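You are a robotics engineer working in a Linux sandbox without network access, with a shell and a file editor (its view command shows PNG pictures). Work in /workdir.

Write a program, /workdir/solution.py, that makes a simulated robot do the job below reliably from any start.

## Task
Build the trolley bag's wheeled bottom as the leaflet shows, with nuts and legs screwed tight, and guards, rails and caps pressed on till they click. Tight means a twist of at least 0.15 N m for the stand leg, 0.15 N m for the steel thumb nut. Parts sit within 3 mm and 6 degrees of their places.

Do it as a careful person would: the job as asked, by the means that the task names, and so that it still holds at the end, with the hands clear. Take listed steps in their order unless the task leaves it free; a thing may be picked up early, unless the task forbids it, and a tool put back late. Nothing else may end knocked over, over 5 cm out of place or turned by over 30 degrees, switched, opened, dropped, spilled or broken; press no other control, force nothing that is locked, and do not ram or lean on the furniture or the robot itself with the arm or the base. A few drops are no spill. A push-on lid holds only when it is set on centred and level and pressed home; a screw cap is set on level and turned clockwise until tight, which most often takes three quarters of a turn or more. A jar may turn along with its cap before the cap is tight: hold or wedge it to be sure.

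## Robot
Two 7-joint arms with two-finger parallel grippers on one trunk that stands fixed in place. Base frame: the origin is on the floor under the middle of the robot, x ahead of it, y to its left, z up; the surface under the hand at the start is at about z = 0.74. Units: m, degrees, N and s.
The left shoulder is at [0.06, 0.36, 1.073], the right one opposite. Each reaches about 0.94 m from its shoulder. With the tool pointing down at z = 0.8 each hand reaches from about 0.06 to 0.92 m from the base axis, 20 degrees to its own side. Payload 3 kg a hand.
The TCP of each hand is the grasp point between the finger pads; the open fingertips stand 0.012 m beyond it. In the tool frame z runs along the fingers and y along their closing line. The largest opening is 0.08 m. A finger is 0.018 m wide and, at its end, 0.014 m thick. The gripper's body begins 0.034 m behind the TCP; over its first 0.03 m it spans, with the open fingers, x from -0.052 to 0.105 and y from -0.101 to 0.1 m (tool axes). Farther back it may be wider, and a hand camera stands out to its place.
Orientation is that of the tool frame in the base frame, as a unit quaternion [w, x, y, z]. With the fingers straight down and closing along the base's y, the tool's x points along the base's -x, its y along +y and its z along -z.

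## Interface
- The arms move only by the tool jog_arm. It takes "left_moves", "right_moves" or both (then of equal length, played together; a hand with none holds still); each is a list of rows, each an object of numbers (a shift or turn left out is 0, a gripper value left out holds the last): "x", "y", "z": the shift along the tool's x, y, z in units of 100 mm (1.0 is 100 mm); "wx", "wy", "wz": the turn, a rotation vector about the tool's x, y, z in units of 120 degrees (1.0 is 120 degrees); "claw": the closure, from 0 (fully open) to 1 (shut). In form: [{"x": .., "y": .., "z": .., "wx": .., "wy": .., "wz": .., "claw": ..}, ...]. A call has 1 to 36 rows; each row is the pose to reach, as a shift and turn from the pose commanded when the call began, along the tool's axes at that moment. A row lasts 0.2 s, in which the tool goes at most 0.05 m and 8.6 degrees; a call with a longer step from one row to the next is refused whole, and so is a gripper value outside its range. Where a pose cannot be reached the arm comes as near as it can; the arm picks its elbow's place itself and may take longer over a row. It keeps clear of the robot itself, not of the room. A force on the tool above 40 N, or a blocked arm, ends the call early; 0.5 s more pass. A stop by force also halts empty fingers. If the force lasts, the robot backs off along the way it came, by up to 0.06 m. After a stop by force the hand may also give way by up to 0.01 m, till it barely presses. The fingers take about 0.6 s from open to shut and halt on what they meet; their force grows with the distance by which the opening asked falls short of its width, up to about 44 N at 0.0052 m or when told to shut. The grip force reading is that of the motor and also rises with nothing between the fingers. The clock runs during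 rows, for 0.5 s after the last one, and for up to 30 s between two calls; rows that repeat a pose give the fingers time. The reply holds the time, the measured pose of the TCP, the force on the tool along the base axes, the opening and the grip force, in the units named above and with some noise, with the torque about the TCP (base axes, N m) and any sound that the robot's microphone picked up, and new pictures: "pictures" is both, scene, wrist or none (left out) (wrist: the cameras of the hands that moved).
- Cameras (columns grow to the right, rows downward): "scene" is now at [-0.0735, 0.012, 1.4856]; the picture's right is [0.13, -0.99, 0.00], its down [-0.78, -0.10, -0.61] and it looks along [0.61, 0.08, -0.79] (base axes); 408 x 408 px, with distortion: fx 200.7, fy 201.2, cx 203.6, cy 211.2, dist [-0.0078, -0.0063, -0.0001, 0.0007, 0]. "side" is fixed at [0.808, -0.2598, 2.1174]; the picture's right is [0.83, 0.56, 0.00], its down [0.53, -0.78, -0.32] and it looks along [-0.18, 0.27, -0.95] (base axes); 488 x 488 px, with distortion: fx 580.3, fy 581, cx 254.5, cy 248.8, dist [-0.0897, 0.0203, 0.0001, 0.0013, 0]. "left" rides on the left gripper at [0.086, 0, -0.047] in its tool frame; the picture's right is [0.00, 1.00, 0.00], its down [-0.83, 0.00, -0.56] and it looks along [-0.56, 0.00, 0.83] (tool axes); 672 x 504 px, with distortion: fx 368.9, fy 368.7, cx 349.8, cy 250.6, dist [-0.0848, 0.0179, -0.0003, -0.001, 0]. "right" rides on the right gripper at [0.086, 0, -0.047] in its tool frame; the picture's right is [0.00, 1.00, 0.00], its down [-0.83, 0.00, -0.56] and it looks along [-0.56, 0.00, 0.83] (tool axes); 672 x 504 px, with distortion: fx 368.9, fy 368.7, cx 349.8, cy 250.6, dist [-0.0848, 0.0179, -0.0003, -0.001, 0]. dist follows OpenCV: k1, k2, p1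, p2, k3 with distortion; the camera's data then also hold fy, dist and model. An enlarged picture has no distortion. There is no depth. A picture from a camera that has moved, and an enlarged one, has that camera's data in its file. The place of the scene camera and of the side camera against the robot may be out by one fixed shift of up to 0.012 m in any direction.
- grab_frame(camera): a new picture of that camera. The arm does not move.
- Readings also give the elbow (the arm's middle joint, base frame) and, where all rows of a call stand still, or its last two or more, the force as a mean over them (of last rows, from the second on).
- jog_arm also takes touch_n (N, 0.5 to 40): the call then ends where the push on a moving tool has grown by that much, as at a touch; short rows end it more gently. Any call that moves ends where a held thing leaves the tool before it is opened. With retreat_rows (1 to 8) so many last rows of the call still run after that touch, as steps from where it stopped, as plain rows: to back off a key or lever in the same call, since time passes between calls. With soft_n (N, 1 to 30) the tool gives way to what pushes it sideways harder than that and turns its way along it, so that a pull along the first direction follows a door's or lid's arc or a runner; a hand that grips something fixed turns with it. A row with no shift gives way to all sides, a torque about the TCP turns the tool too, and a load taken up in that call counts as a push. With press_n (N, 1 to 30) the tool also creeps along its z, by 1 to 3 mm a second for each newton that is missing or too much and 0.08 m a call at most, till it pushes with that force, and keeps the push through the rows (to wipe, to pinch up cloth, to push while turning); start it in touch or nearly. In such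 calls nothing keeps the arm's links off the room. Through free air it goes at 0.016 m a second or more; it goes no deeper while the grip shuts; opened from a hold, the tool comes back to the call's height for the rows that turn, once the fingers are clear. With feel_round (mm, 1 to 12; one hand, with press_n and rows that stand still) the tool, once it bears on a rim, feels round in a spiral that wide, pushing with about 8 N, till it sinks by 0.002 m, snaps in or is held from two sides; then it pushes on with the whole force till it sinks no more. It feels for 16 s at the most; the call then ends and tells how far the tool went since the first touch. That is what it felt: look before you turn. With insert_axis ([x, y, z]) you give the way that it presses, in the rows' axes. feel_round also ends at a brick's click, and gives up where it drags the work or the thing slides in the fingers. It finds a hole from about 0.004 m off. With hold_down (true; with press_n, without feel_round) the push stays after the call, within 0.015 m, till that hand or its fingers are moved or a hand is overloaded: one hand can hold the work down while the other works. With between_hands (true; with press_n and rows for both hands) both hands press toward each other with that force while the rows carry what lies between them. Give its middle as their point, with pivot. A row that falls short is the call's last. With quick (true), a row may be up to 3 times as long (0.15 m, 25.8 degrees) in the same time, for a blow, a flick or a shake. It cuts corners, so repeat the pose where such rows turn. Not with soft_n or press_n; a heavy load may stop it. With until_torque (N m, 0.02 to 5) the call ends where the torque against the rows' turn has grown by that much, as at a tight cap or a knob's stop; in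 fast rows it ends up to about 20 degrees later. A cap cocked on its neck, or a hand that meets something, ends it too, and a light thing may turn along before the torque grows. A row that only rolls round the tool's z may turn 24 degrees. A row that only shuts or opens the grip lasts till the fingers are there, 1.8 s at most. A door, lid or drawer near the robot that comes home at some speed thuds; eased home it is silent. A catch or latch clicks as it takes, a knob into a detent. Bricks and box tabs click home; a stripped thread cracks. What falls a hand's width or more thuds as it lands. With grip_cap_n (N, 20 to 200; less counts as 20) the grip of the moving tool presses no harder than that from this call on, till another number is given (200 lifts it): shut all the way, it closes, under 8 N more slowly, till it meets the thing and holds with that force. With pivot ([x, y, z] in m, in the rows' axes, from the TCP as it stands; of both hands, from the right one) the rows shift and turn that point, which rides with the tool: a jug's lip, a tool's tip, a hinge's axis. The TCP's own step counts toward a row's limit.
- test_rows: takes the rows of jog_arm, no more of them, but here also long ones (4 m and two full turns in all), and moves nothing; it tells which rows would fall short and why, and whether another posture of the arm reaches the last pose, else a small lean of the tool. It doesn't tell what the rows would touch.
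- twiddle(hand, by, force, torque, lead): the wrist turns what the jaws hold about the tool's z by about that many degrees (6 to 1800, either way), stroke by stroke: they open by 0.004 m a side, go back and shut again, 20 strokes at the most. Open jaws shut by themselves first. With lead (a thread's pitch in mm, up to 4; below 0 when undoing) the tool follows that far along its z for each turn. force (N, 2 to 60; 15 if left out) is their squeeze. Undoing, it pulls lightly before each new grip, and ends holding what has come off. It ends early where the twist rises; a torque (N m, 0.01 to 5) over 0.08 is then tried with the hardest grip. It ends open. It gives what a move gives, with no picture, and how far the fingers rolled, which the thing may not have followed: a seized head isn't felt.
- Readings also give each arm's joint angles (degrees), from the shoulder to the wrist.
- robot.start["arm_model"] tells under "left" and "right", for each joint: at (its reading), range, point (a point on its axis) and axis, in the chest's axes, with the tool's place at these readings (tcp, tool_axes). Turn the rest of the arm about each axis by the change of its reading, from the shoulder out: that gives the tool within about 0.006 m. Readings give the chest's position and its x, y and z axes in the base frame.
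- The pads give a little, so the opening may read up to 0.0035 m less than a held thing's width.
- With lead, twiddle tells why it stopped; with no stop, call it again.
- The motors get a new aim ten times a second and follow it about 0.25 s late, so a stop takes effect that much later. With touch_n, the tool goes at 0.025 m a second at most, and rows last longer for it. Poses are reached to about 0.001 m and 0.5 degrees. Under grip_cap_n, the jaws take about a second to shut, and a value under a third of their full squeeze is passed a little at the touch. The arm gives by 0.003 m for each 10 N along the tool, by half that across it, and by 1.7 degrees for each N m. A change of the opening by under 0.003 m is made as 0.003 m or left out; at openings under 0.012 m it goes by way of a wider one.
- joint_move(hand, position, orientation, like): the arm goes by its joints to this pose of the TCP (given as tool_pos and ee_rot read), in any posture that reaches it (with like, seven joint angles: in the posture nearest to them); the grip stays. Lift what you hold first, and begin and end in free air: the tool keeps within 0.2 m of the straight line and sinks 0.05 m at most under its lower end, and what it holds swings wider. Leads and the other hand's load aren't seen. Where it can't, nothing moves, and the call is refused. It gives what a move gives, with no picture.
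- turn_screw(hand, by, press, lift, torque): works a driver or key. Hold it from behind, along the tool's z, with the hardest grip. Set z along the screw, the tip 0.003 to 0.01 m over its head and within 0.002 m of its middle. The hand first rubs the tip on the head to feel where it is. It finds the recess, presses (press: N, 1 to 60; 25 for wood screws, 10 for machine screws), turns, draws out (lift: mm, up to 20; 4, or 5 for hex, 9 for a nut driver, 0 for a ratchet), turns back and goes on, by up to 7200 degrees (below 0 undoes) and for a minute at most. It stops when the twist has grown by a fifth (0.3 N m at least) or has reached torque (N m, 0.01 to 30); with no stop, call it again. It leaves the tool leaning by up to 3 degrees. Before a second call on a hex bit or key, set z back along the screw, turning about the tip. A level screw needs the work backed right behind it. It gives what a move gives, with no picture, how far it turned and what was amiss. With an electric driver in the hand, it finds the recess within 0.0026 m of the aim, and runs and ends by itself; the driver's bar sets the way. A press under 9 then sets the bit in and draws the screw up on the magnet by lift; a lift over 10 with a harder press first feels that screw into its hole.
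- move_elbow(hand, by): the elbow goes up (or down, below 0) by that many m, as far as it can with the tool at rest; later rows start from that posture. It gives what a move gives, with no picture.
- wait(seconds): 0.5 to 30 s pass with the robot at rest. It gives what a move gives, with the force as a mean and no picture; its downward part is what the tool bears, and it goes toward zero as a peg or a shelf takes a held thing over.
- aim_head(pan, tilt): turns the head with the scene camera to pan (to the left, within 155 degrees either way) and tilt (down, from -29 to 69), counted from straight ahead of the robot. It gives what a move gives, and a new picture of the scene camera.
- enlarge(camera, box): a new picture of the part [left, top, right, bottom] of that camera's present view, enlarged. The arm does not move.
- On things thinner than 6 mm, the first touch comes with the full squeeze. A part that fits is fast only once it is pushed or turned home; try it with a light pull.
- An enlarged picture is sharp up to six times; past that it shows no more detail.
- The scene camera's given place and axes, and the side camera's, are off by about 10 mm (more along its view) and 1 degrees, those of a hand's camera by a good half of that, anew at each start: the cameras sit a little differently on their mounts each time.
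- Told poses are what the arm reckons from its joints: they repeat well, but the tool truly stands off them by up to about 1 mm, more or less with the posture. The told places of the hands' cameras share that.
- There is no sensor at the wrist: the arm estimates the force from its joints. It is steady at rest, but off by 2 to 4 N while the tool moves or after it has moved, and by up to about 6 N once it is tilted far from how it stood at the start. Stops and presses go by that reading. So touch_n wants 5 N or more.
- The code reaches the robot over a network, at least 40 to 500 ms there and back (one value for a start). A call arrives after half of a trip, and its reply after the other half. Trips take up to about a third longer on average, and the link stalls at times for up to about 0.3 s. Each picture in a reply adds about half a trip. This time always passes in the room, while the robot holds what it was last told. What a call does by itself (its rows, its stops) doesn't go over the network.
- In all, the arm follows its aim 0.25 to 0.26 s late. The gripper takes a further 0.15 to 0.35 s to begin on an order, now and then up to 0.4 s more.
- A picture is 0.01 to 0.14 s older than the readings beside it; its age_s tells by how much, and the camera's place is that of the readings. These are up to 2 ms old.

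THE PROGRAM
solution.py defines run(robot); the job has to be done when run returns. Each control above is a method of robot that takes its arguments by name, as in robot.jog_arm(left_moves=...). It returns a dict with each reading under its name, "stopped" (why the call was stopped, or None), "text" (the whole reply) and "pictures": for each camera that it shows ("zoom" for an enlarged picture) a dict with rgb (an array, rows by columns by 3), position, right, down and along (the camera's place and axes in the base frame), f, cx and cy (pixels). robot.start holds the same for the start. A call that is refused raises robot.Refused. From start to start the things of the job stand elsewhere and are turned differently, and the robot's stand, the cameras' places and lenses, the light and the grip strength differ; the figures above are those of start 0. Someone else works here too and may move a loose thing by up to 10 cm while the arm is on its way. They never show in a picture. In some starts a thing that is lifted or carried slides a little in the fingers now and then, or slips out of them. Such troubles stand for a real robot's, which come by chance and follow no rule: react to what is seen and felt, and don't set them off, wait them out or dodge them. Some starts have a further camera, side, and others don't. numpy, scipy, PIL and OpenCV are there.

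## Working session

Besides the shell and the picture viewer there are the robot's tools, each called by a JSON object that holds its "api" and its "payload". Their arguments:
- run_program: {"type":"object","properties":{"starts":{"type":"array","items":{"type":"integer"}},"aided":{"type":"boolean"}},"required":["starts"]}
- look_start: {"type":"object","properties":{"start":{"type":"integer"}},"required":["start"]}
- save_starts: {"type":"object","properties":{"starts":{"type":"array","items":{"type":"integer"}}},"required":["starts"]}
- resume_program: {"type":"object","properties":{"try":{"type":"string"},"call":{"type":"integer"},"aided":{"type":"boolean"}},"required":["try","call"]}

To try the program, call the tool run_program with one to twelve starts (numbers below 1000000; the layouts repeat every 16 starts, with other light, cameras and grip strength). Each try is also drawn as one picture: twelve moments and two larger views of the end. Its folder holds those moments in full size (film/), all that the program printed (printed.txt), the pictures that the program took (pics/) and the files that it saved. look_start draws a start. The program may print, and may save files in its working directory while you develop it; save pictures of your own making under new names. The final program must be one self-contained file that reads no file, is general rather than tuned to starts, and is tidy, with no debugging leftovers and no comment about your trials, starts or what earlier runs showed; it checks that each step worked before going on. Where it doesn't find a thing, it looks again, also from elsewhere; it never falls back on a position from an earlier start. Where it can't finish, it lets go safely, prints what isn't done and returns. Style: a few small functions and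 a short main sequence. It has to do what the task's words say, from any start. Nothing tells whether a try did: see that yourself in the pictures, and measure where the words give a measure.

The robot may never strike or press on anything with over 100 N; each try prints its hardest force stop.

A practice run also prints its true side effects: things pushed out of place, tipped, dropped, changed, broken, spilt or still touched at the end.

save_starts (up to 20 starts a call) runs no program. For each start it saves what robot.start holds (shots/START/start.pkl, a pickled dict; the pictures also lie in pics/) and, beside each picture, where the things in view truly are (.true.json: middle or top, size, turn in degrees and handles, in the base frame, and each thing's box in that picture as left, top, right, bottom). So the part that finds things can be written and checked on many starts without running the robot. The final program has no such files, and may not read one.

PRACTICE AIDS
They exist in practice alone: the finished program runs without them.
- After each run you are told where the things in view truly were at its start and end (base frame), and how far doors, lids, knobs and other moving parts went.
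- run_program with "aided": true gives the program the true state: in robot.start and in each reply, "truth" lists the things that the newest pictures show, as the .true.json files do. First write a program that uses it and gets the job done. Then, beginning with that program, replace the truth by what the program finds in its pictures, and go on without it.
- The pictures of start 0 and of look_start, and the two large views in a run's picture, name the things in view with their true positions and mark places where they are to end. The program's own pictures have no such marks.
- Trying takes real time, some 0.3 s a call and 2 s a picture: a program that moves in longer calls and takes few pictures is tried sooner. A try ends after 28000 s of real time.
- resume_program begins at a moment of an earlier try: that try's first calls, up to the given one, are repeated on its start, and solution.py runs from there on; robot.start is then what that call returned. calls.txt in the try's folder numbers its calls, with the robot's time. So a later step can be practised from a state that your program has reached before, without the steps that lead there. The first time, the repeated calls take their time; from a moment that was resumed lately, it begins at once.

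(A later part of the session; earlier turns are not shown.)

{"api": "run_program", "payload": {"starts": [65,66,67,69,71,72,74,75,76,77,78,79]}}

```text
start 65: the program ran to its end; ended at 3128 s after 1697 calls; force stops 0; side effects: none; picture: runs/039_start65/film.png
truly, at the start (base frame, m): wheel cradle middle [0.732, 0.34, 0.772], turned -84.0 degrees; trolley wheel middle [0.74, 0.132, 0.776], turned 4.0 degrees; red leg collar middle [0.475, 0.349, 0.751], turned -12.0 degrees; wheel cradle middle [0.725, 0.23, 0.772], turned -179.0 degrees; trolley wheel middle [0.65, 0.132, 0.776], turned 4.0 degrees; red leg collar middle [0.487, 0.252, 0.752], turned 84.0 degrees; kick plate middle [0.745, -0.335, 0.758], turned -90.0 degrees; teal grab handle middle [0.564, -0.307, 0.762], turned 81.0 degrees; steel thumb nut middle [0.634, -0.475, 0.754], turned 58.0 degrees; steel thumb nut middle [0.477, -0.515, 0.746], turned -140.0 degrees; steel thumb nut middle [0.562, -0.45, 0.754], turned -70.0 degrees; steel thumb nut middle [0.507, -0.428, 0.754], turned -115.0 degrees; red wheel guard middle [0.55, 0.339, 0.752], turned 94.0 degrees; red wheel guard middle [0.615, 0.242, 0.752], turned -55.0 degrees; stand leg middle [0.567, 0.117, 0.762], turned -101.0 degrees; stand leg middle [0.497, 0.132, 0.774], turned 90.0 degrees
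truly, at the end (base frame, m): wheel cradle middle [0.667, -0.188, 0.792], turned -90.0 degrees; trolley wheel middle [0.667, 0.028, 0.802], turned -179.0 degrees; red leg collar middle [0.555, 0.028, 0.772], turned 23.0 degrees; wheel cradle middle [0.667, 0.028, 0.792], turned -90.0 degrees; trolley wheel middle [0.667, -0.188, 0.802], turned 0.0 degrees; red leg collar middle [0.555, -0.188, 0.772], turned 66.0 degrees; kick plate middle [0.791, -0.164, 0.742], turned -81.0 degrees; teal grab handle middle [0.573, -0.08, 0.782], turned 90.0 degrees; steel thumb nut middle [0.717, 0.028, 0.779], turned 87.0 degrees; steel thumb nut middle [0.717, -0.188, 0.779], turned -62.0 degrees; steel thumb nut middle [0.617, 0.028, 0.779], turned -48.0 degrees; steel thumb nut middle [0.617, -0.188, 0.779], turned -116.0 degrees; red wheel guard middle [0.667, 0.028, 0.814], turned 90.0 degrees; red wheel guard middle [0.667, -0.188, 0.814], turned -90.0 degrees; stand leg middle [0.554, 0.028, 0.803], turned 97.0 degrees; stand leg middle [0.554, -0.188, 0.803], turned 136.0 degrees
Trying again: the right arm was stopped on its way.
Trying again: the kick plate could not be gripped as it lay.
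Trying again: the kick plate could not be gripped as it lay.
Trying again: the kick plate is not where it was seen.
Trying again: the kick plate could not be gripped as it lay.
Trying again: the kick plate could not be gripped as it lay.
Trying again: the cap is not where it was seen.

start 66: the program ran to its end; ended at 2764 s after 1718 calls; force stops 0; side effects: none; picture: runs/039_start66/film.png
truly, at the start (base frame, m): wheel cradle middle [0.615, 0.408, 0.772], turned -90.0 degrees; trolley wheel middle [0.64, 0.232, 0.776], turned 8.0 degrees; red leg collar middle [0.421, 0.472, 0.744], turned -130.0 degrees; wheel cradle middle [0.615, 0.32, 0.772], turned -90.0 degrees; trolley wheel middle [0.55, 0.232, 0.776], turned 8.0 degrees; red leg collar middle [0.398, 0.373, 0.752], turned -150.0 degrees; kick plate middle [0.645, -0.235, 0.758], turned -90.0 degrees; teal grab handle middle [0.469, -0.235, 0.762], turned -90.0 degrees; steel thumb nut middle [0.377, -0.411, 0.746], turned 2.0 degrees; steel thumb nut middle [0.381, -0.275, 0.754], turned 153.0 degrees; steel thumb nut middle [0.508, -0.333, 0.754], turned 143.0 degrees; steel thumb nut middle [0.535, -0.415, 0.746], turned 50.0 degrees; red wheel guard middle [0.482, 0.408, 0.752], turned -90.0 degrees; red wheel guard middle [0.491, 0.324, 0.752], turned 115.0 degrees; stand leg middle [0.489, 0.218, 0.762], turned -42.0 degrees; stand leg middle [0.377, 0.268, 0.762], turned -136.0 degrees
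truly, at the end (base frame, m): wheel cradle middle [0.566, -0.089, 0.792], turned -89.0 degrees; trolley wheel middle [0.565, 0.127, 0.802], turned 0.0 degrees; red leg collar middle [0.453, -0.09, 0.772], turned 112.0 degrees; wheel cradle middle [0.566, 0.127, 0.792], turned -90.0 degrees; trolley wheel middle [0.566, -0.088, 0.802], turned -179.0 degrees; red leg collar middle [0.453, 0.126, 0.772], turned 179.0 degrees; kick plate middle [0.59, 0.019, 0.77], turned -90.0 degrees; teal grab handle middle [0.471, 0.019, 0.782], turned -90.0 degrees; steel thumb nut middle [0.617, -0.089, 0.779], turned -37.0 degrees; steel thumb nut middle [0.517, -0.09, 0.779], turned 149.0 degrees; steel thumb nut middle [0.615, 0.127, 0.779], turned 35.0 degrees; steel thumb nut middle [0.515, 0.126, 0.779], turned 119.0 degrees; red wheel guard middle [0.566, 0.127, 0.814], turned -90.0 degrees; red wheel guard middle [0.566, -0.089, 0.814], turned 91.0 degrees; stand leg middle [0.452, 0.126, 0.803], turned 111.0 degrees; stand leg middle [0.454, -0.09, 0.803], turned 40.0 degrees
Trying again: the right arm was stopped on its way.

start 67: the program ran to its end; ended at 2726 s after 1666 calls; force stops 0; side effects: none; picture: runs/039_start67/film.png
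truly, at the start (base frame, m): wheel cradle middle [0.688, 0.45, 0.772], turned -6.0 degrees; trolley wheel middle [0.74, 0.232, 0.776], turned 2.0 degrees; red leg collar middle [0.479, 0.485, 0.744], turned 162.0 degrees; wheel cradle middle [0.805, 0.339, 0.77], turned -26.0 degrees; trolley wheel middle [0.65, 0.232, 0.776], turned 2.0 degrees; red leg collar middle [0.476, 0.349, 0.752], turned -58.0 degrees; kick plate middle [0.745, -0.235, 0.758], turned -90.0 degrees; teal grab handle middle [0.569, -0.235, 0.762], turned -90.0 degrees; steel thumb nut middle [0.476, -0.402, 0.746], turned 44.0 degrees; steel thumb nut middle [0.702, -0.346, 0.754], turned -142.0 degrees; steel thumb nut middle [0.472, -0.305, 0.754], turned -74.0 degrees; steel thumb nut middle [0.555, -0.367, 0.754], turned -39.0 degrees; red wheel guard middle [0.582, 0.408, 0.752], turned -90.0 degrees; red wheel guard middle [0.588, 0.329, 0.752], turned 92.0 degrees; stand leg middle [0.677, 0.302, 0.762], turned 52.0 degrees; stand leg middle [0.472, 0.289, 0.762], turned 87.0 degrees
truly, at the end (base frame, m): wheel cradle middle [0.67, -0.09, 0.792], turned -91.0 degrees; trolley wheel middle [0.67, -0.09, 0.802], turned 179.0 degrees; red leg collar middle [0.559, 0.127, 0.772], turned 99.0 degrees; wheel cradle middle [0.673, 0.126, 0.792], turned -91.0 degrees; trolley wheel middle [0.673, 0.126, 0.802], turned 179.0 degrees; red leg collar middle [0.557, -0.088, 0.772], turned -59.0 degrees; kick plate middle [0.696, 0.018, 0.77], turned -91.0 degrees; teal grab handle middle [0.576, 0.019, 0.782], turned -91.0 degrees; steel thumb nut middle [0.619, -0.089, 0.779], turned 107.0 degrees; steel thumb nut middle [0.622, 0.127, 0.779], turned -119.0 degrees; steel thumb nut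 middle [0.722, 0.125, 0.779], turned 2.0 degrees; steel thumb nut middle [0.719, -0.091, 0.779], turned -24.0 degrees; red wheel guard middle [0.67, -0.09, 0.814], turned -91.0 degrees; red wheel guard middle [0.673, 0.126, 0.814], turned 89.0 degrees; stand leg middle [0.559, 0.128, 0.803], turned 63.0 degrees; stand leg middle [0.556, -0.088, 0.803], turned 47.0 degrees
Trying again: the right arm was stopped on its way.

start 69: the program ran to its end; ended at 2593 s after 1544 calls; force stops 0; side effects: none; picture: runs/039_start69/film.png
truly, at the start (base frame, m): wheel cradle middle [0.731, 0.535, 0.772], turned -100.0 degrees; trolley wheel middle [0.69, 0.332, 0.776], turned 3.0 degrees; red leg collar middle [0.402, 0.514, 0.749], turned -21.0 degrees; wheel cradle middle [0.721, 0.429, 0.772], turned -93.0 degrees; trolley wheel middle [0.6, 0.332, 0.776], turned 3.0 degrees; red leg collar middle [0.407, 0.399, 0.751], turned 54.0 degrees; kick plate middle [0.695, -0.135, 0.758], turned -90.0 degrees; teal grab handle middle [0.519, -0.135, 0.762], turned -90.0 degrees; steel thumb nut middle [0.549, -0.319, 0.746], turned -107.0 degrees; steel thumb nut middle [0.588, -0.262, 0.754], turned -160.0 degrees; steel thumb nut middle [0.448, -0.211, 0.754], turned 56.0 degrees; steel thumb nut middle [0.49, -0.32, 0.746], turned 96.0 degrees; red wheel guard middle [0.532, 0.508, 0.752], turned -90.0 degrees; red wheel guard middle [0.532, 0.42, 0.752], turned -90.0 degrees; stand leg middle [0.609, 0.443, 0.762], turned 121.0 degrees; stand leg middle [0.43, 0.33, 0.762], turned 172.0 degrees
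truly, at the end (base frame, m): wheel cradle middle [0.615, 0.011, 0.792], turned -91.0 degrees; trolley wheel middle [0.615, 0.012, 0.802], turned -1.0 degrees; red leg collar middle [0.505, 0.228, 0.772], turned -52.0 degrees; wheel cradle middle [0.617, 0.227, 0.792], turned -91.0 degrees; trolley wheel middle [0.618, 0.228, 0.802], turned 179.0 degrees; red leg collar middle [0.503, 0.012, 0.772], turned 23.0 degrees; kick plate middle [0.641, 0.119, 0.77], turned -91.0 degrees; teal grab handle middle [0.522, 0.12, 0.782], turned -91.0 degrees; steel thumb nut middle [0.665, 0.011, 0.779], turned -149.0 degrees; steel thumb nut middle [0.567, 0.228, 0.779], turned -158.0 degrees; steel thumb nut middle [0.667, 0.227, 0.779], turned 123.0 degrees; steel thumb nut middle [0.565, 0.012, 0.779], turned 45.0 degrees; red wheel guard middle [0.615, 0.011, 0.814], turned -91.0 degrees; red wheel guard middle [0.617, 0.227, 0.814], turned -91.0 degrees; stand leg middle [0.504, 0.228, 0.803], turned -11.0 degrees; stand leg middle [0.502, 0.012, 0.803], turned -1.0 degrees
Trying again: the left arm does not get to the place.
Trying again: the left arm does not get to the place.

start 71: the program ran to its end; ended at 2540 s after 1470 calls; force stops 0; side effects: none; picture: runs/039_start71/film.png
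truly, at the start (base frame, m): wheel cradle middle [0.715, 0.508, 0.772], turned -90.0 degrees; trolley wheel middle [0.74, 0.332, 0.776], turned 7.0 degrees; red leg collar middle [0.471, 0.452, 0.752], turned 170.0 degrees; wheel cradle middle [0.715, 0.42, 0.772], turned -90.0 degrees; trolley wheel middle [0.65, 0.332, 0.776], turned 7.0 degrees; red leg collar middle [0.46, 0.584, 0.744], turned 168.0 degrees; kick plate middle [0.745, -0.135, 0.758], turned -90.0 degrees; teal grab handle middle [0.569, -0.135, 0.762], turned -90.0 degrees; steel thumb nut middle [0.482, -0.221, 0.754], turned -110.0 degrees; steel thumb nut middle [0.76, -0.289, 0.752], turned 28.0 degrees; steel thumb nut middle [0.553, -0.315, 0.746], turned 62.0 degrees; steel thumb nut middle [0.608, -0.319, 0.746], turned 158.0 degrees; red wheel guard middle [0.582, 0.508, 0.752], turned -90.0 degrees; red wheel guard middle [0.582, 0.42, 0.752], turned -90.0 degrees; stand leg middle [0.566, 0.356, 0.762], turned 0.0 degrees; stand leg middle [0.502, 0.394, 0.762], turned -9.0 degrees
truly, at the end (base frame, m): wheel cradle middle [0.667, 0.004, 0.792], turned -93.0 degrees; trolley wheel middle [0.68, 0.22, 0.802], turned 177.0 degrees; red leg collar middle [0.566, 0.226, 0.772], turned 166.0 degrees; wheel cradle middle [0.679, 0.22, 0.792], turned -93.0 degrees; trolley wheel middle [0.668, 0.005, 0.802], turned 177.0 degrees; red leg collar middle [0.555, 0.01, 0.772], turned 104.0 degrees; kick plate middle [0.698, 0.11, 0.77], turned -93.0 degrees; teal grab handle middle [0.578, 0.117, 0.782], turned -93.0 degrees; steel thumb nut middle [0.717, 0.002, 0.779], turned -46.0 degrees; steel thumb nut middle [0.618, 0.007, 0.779], turned -7.0 degrees; steel thumb nut middle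 [0.629, 0.223, 0.779], turned 72.0 degrees; steel thumb nut middle [0.729, 0.217, 0.779], turned 178.0 degrees; red wheel guard middle [0.679, 0.22, 0.814], turned -93.0 degrees; red wheel guard middle [0.667, 0.004, 0.814], turned -93.0 degrees; stand leg middle [0.555, 0.01, 0.803], turned 104.0 degrees; stand leg middle [0.566, 0.226, 0.803], turned 136.0 degrees

start 72: the program ran to its end; ended at 3364 s after 1881 calls; force stops 0; side effects: none; picture: runs/039_start72/film.png
truly, at the start (base frame, m): wheel cradle middle [0.753, 0.502, 0.772], turned 136.0 degrees; trolley wheel middle [0.74, 0.282, 0.776], turned 7.0 degrees; red leg collar middle [0.509, 0.363, 0.752], turned -105.0 degrees; wheel cradle middle [0.715, 0.37, 0.772], turned -90.0 degrees; trolley wheel middle [0.65, 0.282, 0.776], turned 7.0 degrees; red leg collar middle [0.52, 0.533, 0.744], turned -147.0 degrees; kick plate middle [0.745, -0.185, 0.758], turned -90.0 degrees; teal grab handle middle [0.569, -0.185, 0.762], turned -90.0 degrees; steel thumb nut middle [0.719, -0.359, 0.746], turned -140.0 degrees; steel thumb nut middle [0.475, -0.279, 0.754], turned -117.0 degrees; steel thumb nut middle [0.651, -0.36, 0.746], turned 16.0 degrees; steel thumb nut middle [0.729, -0.296, 0.754], turned 94.0 degrees; red wheel guard middle [0.582, 0.458, 0.752], turned -90.0 degrees; red wheel guard middle [0.582, 0.37, 0.752], turned -90.0 degrees; stand leg middle [0.553, 0.307, 0.762], turned -59.0 degrees; stand leg middle [0.485, 0.292, 0.762], turned -70.0 degrees
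truly, at the end (base frame, m): wheel cradle middle [0.666, -0.039, 0.792], turned 89.0 degrees; trolley wheel middle [0.667, 0.176, 0.802], turned -1.0 degrees; red leg collar middle [0.555, 0.177, 0.772], turned -125.0 degrees; wheel cradle middle [0.668, 0.176, 0.792], turned -91.0 degrees; trolley wheel middle [0.665, -0.041, 0.802], turned 0.0 degrees; red leg collar middle [0.553, -0.039, 0.772], turned 147.0 degrees; kick plate middle [0.692, 0.068, 0.77], turned -90.0 degrees; teal grab handle middle [0.571, 0.068, 0.782], turned -91.0 degrees; steel thumb nut middle [0.715, -0.041, 0.779], turned 155.0 degrees; steel thumb nut middle [0.617, 0.176, 0.78], turned -103.0 degrees; steel thumb nut middle [0.615, -0.04, 0.779], turned 84.0 degrees; red wheel guard middle [0.666, -0.039, 0.814], turned -90.0 degrees; red wheel guard middle [0.668, 0.176, 0.814], turned -91.0 degrees; stand leg middle [0.554, 0.177, 0.803], turned 117.0 degrees; stand leg middle [0.552, -0.039, 0.803], turned 107.0 degrees; skid rail middle [0.673, 0.068, 0.779], turned -91.0 degrees
Trying again: the kick plate does not sit in its place.

start 74: the program ran to its end; ended at 2498 s after 1566 calls; force stops 0; side effects: none; picture: runs/039_start74/film.png
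truly, at the start (base frame, m): wheel cradle middle [0.677, 0.455, 0.771], turned 82.0 degrees; trolley wheel middle [0.64, 0.232, 0.776], turned 7.0 degrees; red leg collar middle [0.393, 0.408, 0.752], turned -90.0 degrees; wheel cradle middle [0.615, 0.32, 0.772], turned -90.0 degrees; trolley wheel middle [0.55, 0.232, 0.776], turned 7.0 degrees; red leg collar middle [0.393, 0.32, 0.752], turned -90.0 degrees; kick plate middle [0.645, -0.235, 0.758], turned -90.0 degrees; teal grab handle middle [0.469, -0.235, 0.762], turned -90.0 degrees; steel thumb nut middle [0.518, -0.416, 0.746], turned -174.0 degrees; steel thumb nut middle [0.42, -0.35, 0.754], turned -87.0 degrees; steel thumb nut middle [0.382, -0.394, 0.75], turned 103.0 degrees; steel thumb nut middle [0.675, -0.391, 0.751], turned -165.0 degrees; red wheel guard middle [0.482, 0.408, 0.752], turned -90.0 degrees; red wheel guard middle [0.482, 0.32, 0.752], turned -90.0 degrees; stand leg middle [0.465, 0.232, 0.774], turned 90.0 degrees; stand leg middle [0.406, 0.267, 0.761], turned 52.0 degrees
truly, at the end (base frame, m): wheel cradle middle [0.546, -0.083, 0.792], turned 81.0 degrees; trolley wheel middle [0.545, -0.082, 0.802], turned -9.0 degrees; red leg collar middle [0.435, -0.065, 0.772], turned -146.0 degrees; wheel cradle middle [0.58, 0.131, 0.792], turned -99.0 degrees; trolley wheel middle [0.58, 0.13, 0.802], turned 171.0 degrees; red leg collar middle [0.469, 0.148, 0.772], turned -70.0 degrees; kick plate middle [0.587, 0.02, 0.77], turned -99.0 degrees; teal grab handle middle [0.47, 0.039, 0.782], turned -99.0 degrees; steel thumb nut middle [0.629, 0.123, 0.779], turned -103.0 degrees; steel thumb nut middle [0.596, -0.09, 0.779], turned -74.0 degrees; steel thumb nut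 middle [0.53, 0.139, 0.779], turned 179.0 degrees; steel thumb nut middle [0.497, -0.075, 0.779], turned 64.0 degrees; red wheel guard middle [0.546, -0.083, 0.814], turned -99.0 degrees; red wheel guard middle [0.58, 0.131, 0.814], turned -99.0 degrees; stand leg middle [0.435, -0.065, 0.803], turned 119.0 degrees; stand leg middle [0.468, 0.148, 0.803], turned 145.0 degrees
Trying again: no cradle is to be seen.
Trying again: the nut is not where it was seen.

start 75: the program ran to its end; ended at 2742 s after 1486 calls; force stops 0; side effects: none; picture: runs/039_start75/film.png
truly, at the start (base frame, m): wheel cradle middle [0.665, 0.308, 0.772], turned -90.0 degrees; trolley wheel middle [0.69, 0.132, 0.776], turned 3.0 degrees; red leg collar middle [0.41, 0.373, 0.744], turned -115.0 degrees; wheel cradle middle [0.665, 0.22, 0.772], turned -90.0 degrees; trolley wheel middle [0.6, 0.132, 0.776], turned 3.0 degrees; red leg collar middle [0.429, 0.232, 0.752], turned 138.0 degrees; kick plate middle [0.696, -0.334, 0.758], turned -90.0 degrees; teal grab handle middle [0.52, -0.335, 0.762], turned -90.0 degrees; steel thumb nut middle [0.478, -0.518, 0.746], turned -145.0 degrees; steel thumb nut middle [0.48, -0.403, 0.754], turned 87.0 degrees; steel thumb nut middle [0.551, -0.484, 0.754], turned -72.0 degrees; steel thumb nut middle [0.707, -0.433, 0.754], turned -128.0 degrees; red wheel guard middle [0.532, 0.308, 0.752], turned -90.0 degrees; red wheel guard middle [0.53, 0.241, 0.752], turned 95.0 degrees; stand leg middle [0.515, 0.132, 0.774], turned 90.0 degrees; stand leg middle [0.451, 0.315, 0.762], turned 110.0 degrees
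truly, at the end (base frame, m): wheel cradle middle [0.621, -0.2, 0.792], turned -91.0 degrees; trolley wheel middle [0.624, 0.016, 0.802], turned 179.0 degrees; red leg collar middle [0.51, 0.017, 0.772], turned -115.0 degrees; wheel cradle middle [0.624, 0.016, 0.792], turned -91.0 degrees; trolley wheel middle [0.621, -0.201, 0.802], turned -1.0 degrees; red leg collar middle [0.508, -0.199, 0.772], turned 109.0 degrees; kick plate middle [0.648, -0.092, 0.77], turned -91.0 degrees; teal grab handle middle [0.528, -0.091, 0.782], turned -91.0 degrees; steel thumb nut middle [0.671, -0.201, 0.779], turned -74.0 degrees; steel thumb nut middle [0.674, 0.015, 0.779], turned 95.0 degrees; steel thumb nut middle [0.571, -0.199, 0.779], turned -45.0 degrees; steel thumb nut middle [0.574, 0.017, 0.779], turned -70.0 degrees; red wheel guard middle [0.621, -0.2, 0.814], turned -91.0 degrees; red wheel guard middle [0.624, 0.016, 0.814], turned 90.0 degrees; stand leg middle [0.508, -0.199, 0.803], turned 125.0 degrees; stand leg middle [0.511, 0.017, 0.803], turned -1.0 degrees

start 76: the program ran to its end; ended at 2482 s after 1568 calls; force stops 0; side effects: none; picture: runs/039_start76/film.png
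truly, at the start (base frame, m): wheel cradle middle [0.743, 0.442, 0.772], turned -36.0 degrees; trolley wheel middle [0.74, 0.232, 0.776], turned 4.0 degrees; red leg collar middle [0.46, 0.448, 0.75], turned -88.0 degrees; wheel cradle middle [0.715, 0.32, 0.772], turned -90.0 degrees; trolley wheel middle [0.65, 0.232, 0.776], turned 4.0 degrees; red leg collar middle [0.493, 0.32, 0.752], turned -90.0 degrees; kick plate middle [0.745, -0.235, 0.758], turned -90.0 degrees; teal grab handle middle [0.569, -0.235, 0.762], turned -90.0 degrees; steel thumb nut middle [0.47, -0.412, 0.746], turned 12.0 degrees; steel thumb nut middle [0.639, -0.423, 0.746], turned -3.0 degrees; steel thumb nut middle [0.574, -0.417, 0.746], turned -9.0 degrees; steel thumb nut middle [0.738, -0.419, 0.746], turned 63.0 degrees; red wheel guard middle [0.582, 0.408, 0.752], turned -90.0 degrees; red wheel guard middle [0.582, 0.32, 0.752], turned -90.0 degrees; stand leg middle [0.579, 0.25, 0.762], turned -58.0 degrees; stand leg middle [0.475, 0.27, 0.762], turned 141.0 degrees
truly, at the end (base frame, m): wheel cradle middle [0.671, 0.12, 0.792], turned -90.0 degrees; trolley wheel middle [0.671, 0.12, 0.802], turned 0.0 degrees; red leg collar middle [0.559, -0.097, 0.772], turned -94.0 degrees; wheel cradle middle [0.671, -0.097, 0.792], turned -90.0 degrees; trolley wheel middle [0.671, -0.097, 0.802], turned 0.0 degrees; red leg collar middle [0.558, 0.12, 0.772], turned -134.0 degrees; kick plate middle [0.697, 0.012, 0.77], turned -90.0 degrees; teal grab handle middle [0.577, 0.011, 0.782], turned -90.0 degrees; steel thumb nut middle [0.721, 0.12, 0.779], turned 48.0 degrees; steel thumb nut middle [0.622, -0.096, 0.779], turned -17.0 degrees; steel thumb nut middle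 [0.722, -0.096, 0.779], turned 75.0 degrees; steel thumb nut middle [0.621, 0.12, 0.779], turned 122.0 degrees; red wheel guard middle [0.671, -0.097, 0.814], turned -89.0 degrees; red wheel guard middle [0.671, 0.12, 0.814], turned -90.0 degrees; stand leg middle [0.558, 0.12, 0.803], turned 90.0 degrees; stand leg middle [0.559, -0.096, 0.803], turned 102.0 degrees
Trying again: the nut is not where it was seen.

start 77: the program ran to its end; ended at 2796 s after 1626 calls; force stops 0; side effects: none; picture: runs/039_start77/film.png
truly, at the start (base frame, m): wheel cradle middle [0.715, 0.358, 0.772], turned -90.0 degrees; trolley wheel middle [0.74, 0.182, 0.776], turned 9.0 degrees; red leg collar middle [0.508, 0.318, 0.752], turned -5.0 degrees; wheel cradle middle [0.715, 0.27, 0.772], turned -90.0 degrees; trolley wheel middle [0.65, 0.182, 0.776], turned 9.0 degrees; red leg collar middle [0.478, 0.21, 0.752], turned 119.0 degrees; kick plate middle [0.745, -0.285, 0.758], turned -90.0 degrees; teal grab handle middle [0.569, -0.285, 0.762], turned -90.0 degrees; steel thumb nut middle [0.685, -0.4, 0.754], turned -113.0 degrees; steel thumb nut middle [0.757, -0.408, 0.754], turned 169.0 degrees; steel thumb nut middle [0.469, -0.367, 0.754], turned 168.0 degrees; steel thumb nut middle [0.689, -0.449, 0.746], turned -144.0 degrees; red wheel guard middle [0.582, 0.358, 0.752], turned -90.0 degrees; red wheel guard middle [0.582, 0.27, 0.752], turned -90.0 degrees; stand leg middle [0.589, 0.198, 0.762], turned -73.0 degrees; stand leg middle [0.534, 0.204, 0.762], turned 112.0 degrees
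truly, at the end (base frame, m): wheel cradle middle [0.668, -0.148, 0.792], turned -93.0 degrees; trolley wheel middle [0.667, -0.148, 0.802], turned -3.0 degrees; red leg collar middle [0.568, 0.073, 0.772], turned -39.0 degrees; wheel cradle middle [0.68, 0.067, 0.792], turned -93.0 degrees; trolley wheel middle [0.679, 0.067, 0.802], turned -3.0 degrees; red leg collar middle [0.556, -0.143, 0.772], turned 85.0 degrees; kick plate middle [0.699, -0.041, 0.77], turned -93.0 degrees; teal grab handle middle [0.579, -0.035, 0.782], turned -93.0 degrees; steel thumb nut middle [0.63, 0.07, 0.779], turned -108.0 degrees; steel thumb nut middle [0.719, -0.151, 0.779], turned 175.0 degrees; steel thumb nut middle [0.619, -0.146, 0.779], turned -169.0 degrees; steel thumb nut middle [0.73, 0.065, 0.779], turned 131.0 degrees; red wheel guard middle [0.668, -0.148, 0.814], turned -93.0 degrees; red wheel guard middle [0.68, 0.067, 0.814], turned -93.0 degrees; stand leg middle [0.567, 0.073, 0.803], turned 134.0 degrees; stand leg middle [0.556, -0.142, 0.803], turned 101.0 degrees
Trying again: the left arm was stopped on its way.

start 78: the program ran to its end; ended at 2886 s after 1695 calls; force stops 1, the hardest at 40 N; side effects: none; picture: runs/039_start78/film.png
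truly, at the start (base frame, m): wheel cradle middle [0.702, 0.334, 0.771], turned -47.0 degrees; trolley wheel middle [0.64, 0.132, 0.776], turned 6.0 degrees; red leg collar middle [0.358, 0.284, 0.751], turned 117.0 degrees; wheel cradle middle [0.615, 0.22, 0.772], turned -90.0 degrees; trolley wheel middle [0.55, 0.132, 0.776], turned 6.0 degrees; red leg collar middle [0.393, 0.22, 0.752], turned -90.0 degrees; kick plate middle [0.645, -0.335, 0.758], turned -90.0 degrees; teal grab handle middle [0.427, -0.369, 0.762], turned -133.0 degrees; steel thumb nut middle [0.615, -0.505, 0.746], turned -92.0 degrees; steel thumb nut middle [0.663, -0.468, 0.754], turned 147.0 degrees; steel thumb nut middle [0.497, -0.49, 0.752], turned -113.0 degrees; steel thumb nut middle [0.379, -0.459, 0.754], turned 157.0 degrees; red wheel guard middle [0.449, 0.335, 0.752], turned -136.0 degrees; red wheel guard middle [0.482, 0.22, 0.752], turned -90.0 degrees; stand leg middle [0.381, 0.106, 0.762], turned 170.0 degrees; stand leg middle [0.372, 0.373, 0.754], turned 7.0 degrees
truly, at the end (base frame, m): wheel cradle middle [0.571, -0.189, 0.792], turned -89.0 degrees; trolley wheel middle [0.571, -0.188, 0.802], turned -179.0 degrees; red leg collar middle [0.457, -0.191, 0.772], turned 12.0 degrees; wheel cradle middle [0.565, 0.028, 0.792], turned -89.0 degrees; trolley wheel middle [0.565, 0.028, 0.802], turned 1.0 degrees; red leg collar middle [0.453, 0.025, 0.772], turned -107.0 degrees; kick plate middle [0.593, -0.08, 0.77], turned -89.0 degrees; teal grab handle middle [0.473, -0.082, 0.782], turned -89.0 degrees; steel thumb nut middle [0.616, 0.028, 0.779], turned 1.0 degrees; steel thumb nut middle [0.62, -0.188, 0.779], turned 165.0 degrees; steel thumb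 nut middle [0.52, -0.19, 0.779], turned -58.0 degrees; steel thumb nut middle [0.516, 0.026, 0.779], turned -164.0 degrees; red wheel guard middle [0.571, -0.189, 0.814], turned -88.0 degrees; red wheel guard middle [0.565, 0.028, 0.814], turned -89.0 degrees; stand leg middle [0.457, -0.191, 0.803], turned 107.0 degrees; stand leg middle [0.453, 0.025, 0.803], turned 65.0 degrees
Trying again: the left arm was stopped on its way.
Trying again: the leg has slipped in the fingers.
Trying again: the guard has slipped in the fingers.

start 79: the program ran to its end; ended at 2355 s after 1419 calls; force stops 1, the hardest at 40 N; side effects: none; picture: runs/039_start79/film.png
truly, at the start (base frame, m): wheel cradle middle [0.777, 0.425, 0.772], turned 130.0 degrees; trolley wheel middle [0.74, 0.232, 0.776], turned 7.0 degrees; red leg collar middle [0.477, 0.426, 0.752], turned -106.0 degrees; wheel cradle middle [0.715, 0.32, 0.772], turned -90.0 degrees; trolley wheel middle [0.65, 0.232, 0.776], turned 7.0 degrees; red leg collar middle [0.455, 0.361, 0.75], turned -146.0 degrees; kick plate middle [0.745, -0.235, 0.758], turned -90.0 degrees; teal grab handle middle [0.569, -0.235, 0.762], turned -90.0 degrees; steel thumb nut middle [0.738, -0.393, 0.751], turned -64.0 degrees; steel thumb nut middle [0.526, -0.41, 0.746], turned 12.0 degrees; steel thumb nut middle [0.478, -0.419, 0.746], turned -97.0 degrees; steel thumb nut middle [0.526, -0.311, 0.754], turned 89.0 degrees; red wheel guard middle [0.563, 0.4, 0.752], turned 108.0 degrees; red wheel guard middle [0.582, 0.32, 0.752], turned -90.0 degrees; stand leg middle [0.565, 0.232, 0.774], turned 90.0 degrees; stand leg middle [0.497, 0.232, 0.774], turned 90.0 degrees
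truly, at the end (base frame, m): wheel cradle middle [0.671, 0.128, 0.792], turned 89.0 degrees; trolley wheel middle [0.671, 0.128, 0.802], turned -1.0 degrees; red leg collar middle [0.559, 0.13, 0.772], turned -152.0 degrees; wheel cradle middle [0.668, -0.087, 0.792], turned -91.0 degrees; trolley wheel middle [0.668, -0.087, 0.802], turned 179.0 degrees; red leg collar middle [0.556, -0.086, 0.772], turned 137.0 degrees; kick plate middle [0.695, 0.021, 0.77], turned -91.0 degrees; teal grab handle middle [0.575, 0.021, 0.782], turned -91.0 degrees; steel thumb nut middle [0.618, -0.087, 0.779], turned -98.0 degrees; steel thumb nut middle [0.718, -0.088, 0.779], turned -67.0 degrees; steel thumb nut middle [0.622, 0.129, 0.779], turned -120.0 degrees; steel thumb nut middle [0.722, 0.128, 0.779], turned 174.0 degrees; red wheel guard middle [0.671, 0.128, 0.814], turned 89.0 degrees; red wheel guard middle [0.668, -0.087, 0.814], turned -91.0 degrees; stand leg middle [0.555, -0.086, 0.803], turned 137.0 degrees; stand leg middle [0.559, 0.13, 0.803], turned 135.0 degrees
Trying again: the right arm was stopped on its way.
Trying again: the nut is not where it was seen.
```

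```bash
cd /workdir && grep -nE "TROUBLE|GIVING" runs/039_*/log.txt | cut -c1-140; echo; R=039 N=900 python3 t49.py 65:6:7 | cut -c1-220 | head -90
```

```text
runs/039_start65/log.txt:1173:TROUBLE the right arm was stopped on its way
runs/039_start65/log.txt:1217:TROUBLE the kick plate could not be gripped as it lay
runs/039_start65/log.txt:1260:TROUBLE the kick plate could not be gripped as it lay
runs/039_start65/log.txt:1301:TROUBLE the kick plate is not where it was seen
runs/039_start65/log.txt:1348:TROUBLE the kick plate could not be gripped as it lay
runs/039_start65/log.txt:1390:TROUBLE the kick plate could not be gripped as it lay
runs/039_start65/log.txt:1391:GIVING UP
runs/039_start65/log.txt:1541:TROUBLE the cap is not where it was seen
runs/039_start66/log.txt:125:TROUBLE the right arm was stopped on its way
runs/039_start67/log.txt:893:TROUBLE the right arm was stopped on its way
runs/039_start69/log.txt:1361:TROUBLE the left arm does not get to the place
runs/039_start69/log.txt:1498:TROUBLE the left arm does not get to the place
runs/039_start72/log.txt:1349:TROUBLE the kick plate does not sit in its place
runs/039_start74/log.txt:70:TROUBLE no cradle is to be seen
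runs/039_start74/log.txt:949:TROUBLE the nut is not where it was seen
runs/039_start76/log.txt:945:TROUBLE the nut is not where it was seen
runs/039_start77/log.txt:90:TROUBLE the left arm was stopped on its way
runs/039_start78/log.txt:90:TROUBLE the left arm was stopped on its way
runs/039_start78/log.txt:1478:TROUBLE the leg has slipped in the fingers
runs/039_start78/log.txt:2230:TROUBLE the guard has slipped in the fingers
runs/039_start79/log.txt:319:TROUBLE the right arm was stopped on its way
runs/039_start79/log.txt:358:TROUBLE the nut is not where it was seen

65:6:7 p167m(745,-334,757 t0 0.81) p168m(744,-334,757 t0 0.81) take T:on its way g14 g19 p181m(782,-118,741 t0 0.77) c(sinf f1.5 n0) T:as it lay g15 g0 p196m(905,-385,740 t127 0.51) c(sinf f0.8 n0) T:as it lay g11 g16 p2
```

View /workdir/runs/039_start72/film.png

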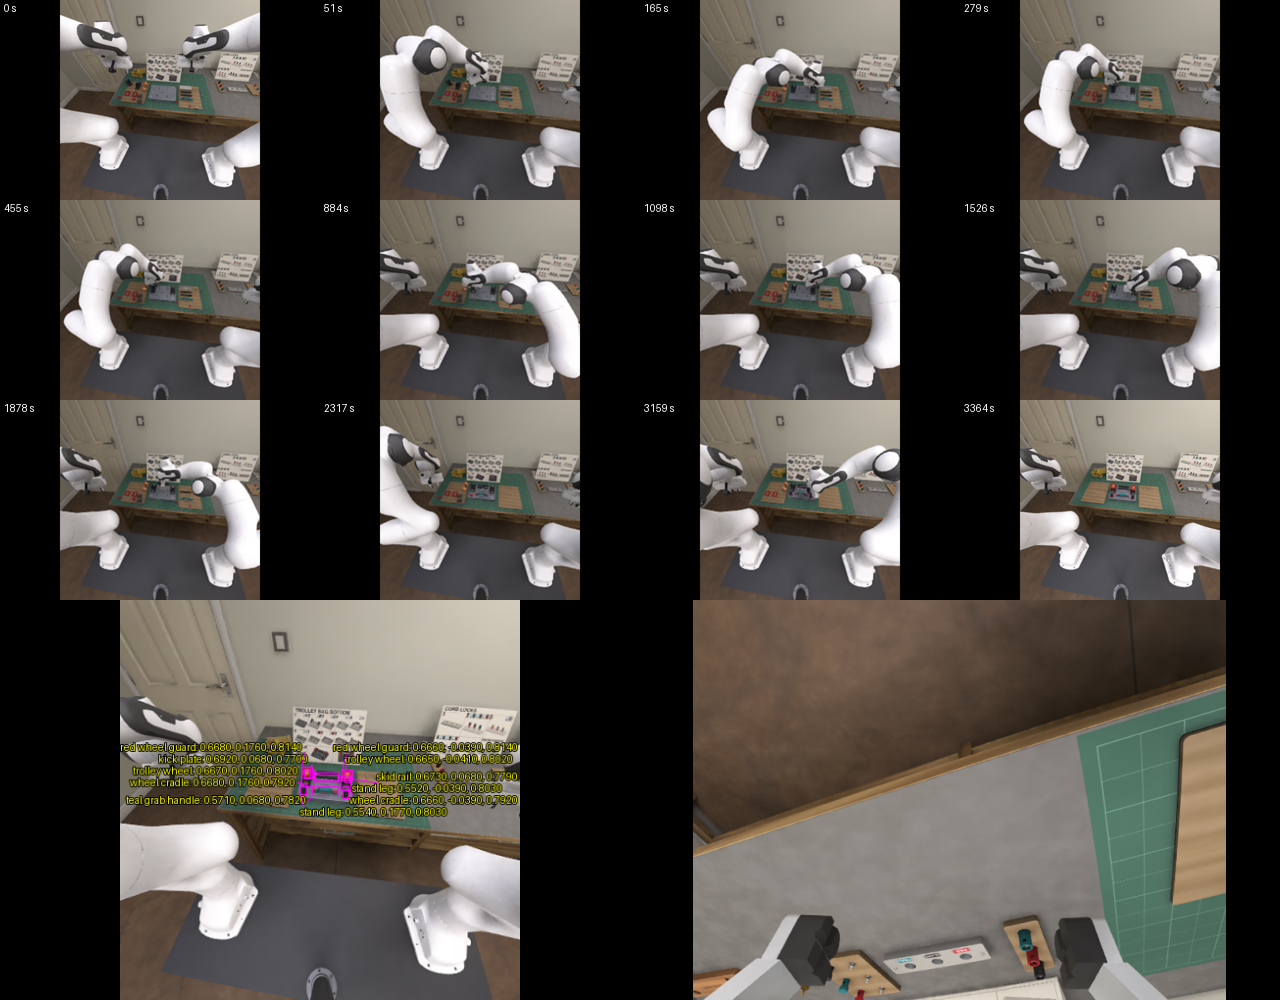

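```bash
cd /workdir && R=039 N=2500 python3 t49.py 72:2:7; R=039 N=2500 python3 t49.py 65:6:7; grep -E "^(tight|loose|STATE)|gap nut" runs/039_start72/log.txt | cut -c1-200 | head -90
```

```text
72:2:7 p27m(476,-278,752 t0 0.71) p30m(475,-278,754 t0 0.7) take l7 g7 g5 g3 g2 g1 loose g0 loose g0 g-1 tight g-1 tight g-1 p67m(652,-359,744 t0 0.72) p68m(651,-359,745 t0 0.63) take l7 g7 g8 g7 g6 g4 g3 g2 g1 tight g1 tight g1 p97m(720,-358,745 t0 0.76) p98m(719,-358,746 t0 0.73) take l7 g7 g6 g5 g4 g3 g2 g1 g0 loose g0 loose g0 tight g0 tight g0 p142m(730,-295,752 t0 0.72) p143m(730,-295,752 t0 0.58) take l7 g7 g6 g4 g3 g1 loose g1 loose g0 loose g0 tight g0 tight g0 p204m(746,-184,757 t0 0.82) p205m(745,-184,758 t0 0.82) take l9 f2 g9 T:in its place g0 p213m(628,-184,755 t0 0.91) p214m(627,-184,755 t0 0.85) take l6 f1 g1
65:6:7 p167m(745,-334,757 t0 0.81) p168m(744,-334,757 t0 0.81) take T:on its way g14 g19 p181m(782,-118,741 t0 0.77) c(sinf f1.5 n0) T:as it lay g15 g0 p196m(905,-385,740 t127 0.51) c(sinf f0.8 n0) T:as it lay g11 g16 p211m(901,-376,752 t0 0.29) T:it was seen g14 g19 p226m(782,-118,741 t0 0.77) c(sinf f1.7 n0) T:as it lay g15 g0 p241m(790,-163,741 t0 0.76) c(sinf f3.0 n0) T:as it lay p243m(674,-334,756 t0 0.86) p244m(674,-334,755 t0 0.73) take l2 g0
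STATE 0 67.4
STATE 1 132.8
STATE 2 172.4
gap nut [-0.3 -0.   7.2] [ 0.5 -0.   0. ] [  0.75 414.55]
gap nut [-0.3 -0.1  7. ] [0.4 0.  0. ] [  0.8  415.45]
gap nut [-0.3  0.1  5. ] [-0.2  0.1  0. ] [  0.72 398.13]
gap nut [-0.3  0.1  3.4] [-0.2  0.2  0. ] [  0.69 380.11]
gap nut [-0.2  0.   2.1] [-0.3  0.2  0. ] [  0.66 352.48]
gap nut [-0.2  0.1  1.2] [-0.2  0.1  0. ] [  0.68 356.66]
gap nut [-0.3 -0.   0.8] [-0.3  0.2  0. ] [  0.67 359.17]
loose nut 0 0 0 -0.1 11/47 1/47 6/47 22/47 10/47 24/47 -1/47 8/47 9/47 17/47 -5/47 8/47 -1/47 15/47 10/47 15/47 19/47 -0/47 2/47 13/47
gap nut [-0.2 -0.2  0.5] [ 0.2  0.2 -0. ] [  0.78 371.75]
gap nut [-0.3 -0.   0.4] [-0.4  0.1  0. ] [  0.66 346.44]
loose nut 0 0 0 -0.1 -0/43 1/43 -0/43 -0/43 9/43 2/43 5/43 11/43 6/43 25/43 1/43 9/43 8/43 16/43 19/43 14/43 4/43 7/43 6/43 -0/43
gap nut [-0.2  0.1 -0.3] [ 0. -0.  0.] [  0.73 320.42]
gap nut [-0.2  0.4 -0.9] [-0.   0.2  0. ] [  0.82 347.  ]
tight nut 0 1 0 0.3 24/47 10/43 10/39 -8/39 9/39 33/39 46/39 36/43 29/43
gap nut [-0.2  0.4 -0.7] [-0.   0.1 -0. ] [  0.75 346.7 ]
tight nut 0 1 0 0.5 4/47 8/43 3/43 -7/39 5/39 21/39 23/39 25/43 36/43
gap nut [-0.2  0.4 -0.6] [-0.   0.1 -0. ] [  0.77 344.8 ]
STATE 3 552.5
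gap nut [-0.3 -0.1  7.3] [0.  0.3 0. ] [  0.83 419.55]
gap nut [-0.3 -0.1  7.6] [0.  0.3 0. ] [  0.82 424.66]
gap nut [-0.4 -0.2  7.3] [-0.2  0.4 -0. ] [  0.8 436.5]
gap nut [-0.4  0.   7. ] [-0.   0.4 -0. ] [  0.79 427.42]
gap nut [-0.5 -0.   5.5] [-0.2  0.3 -0. ] [  0.78 421.59]
gap nut [-0.1 -0.1  4.2] [0.1 0.3 0. ] [  0.76 426.86]
gap nut [-0.2  0.2  3.2] [-0.   0.3  0. ] [  0.79 421.86]
gap nut [-0.3 -0.   3.2] [-0.   0.4  0. ] [  0.79 418.69]
gap nut [-0.2  0.1  2.1] [0.1 0.5 0. ] [  0.83 415.5 ]
gap nut [-0.3  0.1  1.8] [-0.2  0.4  0. ] [  0.8  416.33]
gap nut [-0.3  0.2  0.9] [-0.1  0.4 -0. ] [  0.75 366.1 ]
tight nut 1 0 0 -0.0 25/47 35/47 33/47 38/47 44/47
gap nut [-0.1  0.1  0.9] [ 0.   0.3 -0. ] [  0.76 368.1 ]
tight nut 1 0 0 -0.0 26/39 13/39 15/39 34/39 23/39 13/39 34/39 32/39 22/39
gap nut [-0.2 -0.1  0.8] [-0.3  0.1  0. ] [  0.73 367.23]
STATE 4 883.3
gap nut [-0.4 -0.5  7. ] [0.3 0.3 0. ] [  0.74 391.46]
gap nut [-0.2 -0.6  7.2] [ 0.2  0.3 -0. ] [  0.78 388.63]
gap nut [-0.1 -0.3  6.4] [ 0.4  0.1 -0. ] [  0.73 414.43]
gap nut [ 0.1 -0.6  4.8] [-0.2 -0.  -0. ] [  0.75 346.37]
gap nut [-0.2 -0.7  3.5] [-0.   0.2 -0. ] [  0.77 372.21]
gap nut [-0.1 -0.5  3.8] [ 0.1  0.2 -0. ] [  0.75 375.37]
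gap nut [ 0.3 -0.5  2.7] [-0.1  0.  -0. ] [  0.74 329.08]
gap nut [-0.1 -0.3  2.1] [0.2 0.2 0. ] [  0.68 416.62]
gap nut [-0.1 -0.1  1.6] [-0.2  0.1 -0. ] [  0.65 323.28]
gap nut [ 0.1 -0.2  1.5] [-0.1  0.1  0. ] [  0.71 326.65]
gap nut [ 0.1 -0.3  1. ] [-0.   0.2 -0. ] [  0.69 327.15]
gap nut [-0.1  0.1  0.5] [-0.1  0.1 -0. ] [  0.67 315.19]
loose nut 0 0 0 -0.3 -12/43 -1/43 0/43 6/43 21/43 22/43 18/43 16/43 13/43 14/43 18/43 19/43 -1/43 0/43 -1/43
gap nut [-0.2 -0.2  0.5] [0.  0.2 0. ] [  0.72 312.81]
gap nut [ 0.1 -0.5 -0.4] [ 0.   0.1 -0. ] [  0.73 286.23]
loose nut 0 0 0 -0.0 -2/43 -8/39 -10/39 -9/39 2/39 4/39 19/39 -2/39 -9/39 -2/39 -11/39 -1/39 9/39 14/39 25/39
gap nut [-0.2 -0.6 -0.3] [-0.   0.3 -0. ] [  0.78 304.49]
gap nut [-0.1 -0.6 -0.3] [ 0.2  0.2 -0. ] [  0.78 279.39]
tight nut 1 0 0 0.2 11/43 11/43 -10/39 1/39 28/39 35/39 51/39 38/39 28/43
gap nut [-0.2 -0.5 -0.3] [0.3 0.3 0. ] [  0.8  326.29]
tight nut 0 1 0 0.2 17/47 7/47 0/43 13/43 5/39 24/39 36/39 25/39 32/43 26/43
gap nut [-0.1 -0.5 -0.3] [0.2 0.2 0. ] [  0.78 331.54]
STATE 5 1328.8
gap nut [-0.2 -0.2  7.2] [ 0.4  0.1 -0. ] [  0.84 420.34]
gap nut [-0.2 -0.2  7.2] [ 0.4  0.1 -0.1] [  0.83 420.73]
gap nut [-0.2 -0.3  6.1] [0.3 0.2 0. ] [  0.86 428.33]
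gap nut [-0.5 -0.3  5.5] [0.  0.4 0. ] [  0.79 427.39]
gap nut [-0.4 -0.3  3.7] [ 0.1  0.4 -0. ] [  0.77 422.27]
gap nut [-0.4 -0.3  2.6] [ 0.1  0.5 -0. ] [  0.77 418.56]
gap nut [-0.3 -0.2  1.3] [0.3 0.4 0. ] [  0.76 412.55]
gap nut [-0.2 -0.2  0.9] [ 0.2  0.3 -0. ] [  0.75 362.56]
loose nut 0 0 0 -0.2 3/43 -4/43 -14/43 -6/43 3/43 16/43 23/43 28/43 16/43 26/43 17/43 17/43 21/43 18/43 10/43
gap nut [-0.1 -0.4  0.6] [ 0.2  0.1 -0. ] [  0.83 362.92]
gap nut [-0.  -0.4  0.6] [0.1 0.2 0. ] [  0.74 363.42]
loose nut 0 0 0 -0.3 33/39 29/39 24/39 25/39 15/39 9/39 1/39 5/39 11/39 12/39 22/39 32/39 26/39 24/39 34/39
gap nut [-0.3 -0.5  0.5] [-0.   0.3  0. ] [  0.8  363.59]
gap nut [-0.4 -0.4  0.3] [-0.   0.4  0.1] [  0.8  362.64]
loose nut 0 0 0 -0.2 28/47 29/47 24/47 16/47 21/47 26/47 34/47 29/47 13/47 19/47 12/47 11/47 11/47 15/47 20/47
gap nut [-0.4 -0.4  0.2] [0.1 0.3 0.1] [  0.77 359.94]
gap nut [-0.1 -0.2  0.1] [ 0.1  0.3 -0. ] [  0.75 327.28]
tight nut 0 1 0 0.2 21/39 36/39 22/43 24/43
gap nut [-0.1 -0.2  0.1] [-0.   0.2  0. ] [  0.76 325.49]
tight nut 1 1 0 0.2 31/39 40/39 31/39 27/43 32/47
gap nut [-0.1 -0.3 -0.2] [0.  0.2 0. ] [  0.79 331.9 ]
STATE 6 1758.6
STATE 7 1840.1
STATE 8 1909.4
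STATE 9 1956.1
STATE 10 2003.5
STATE 11 2047.9
STATE 12 2270.1
STATE 13 2312.9
STATE 14 2369.9
```

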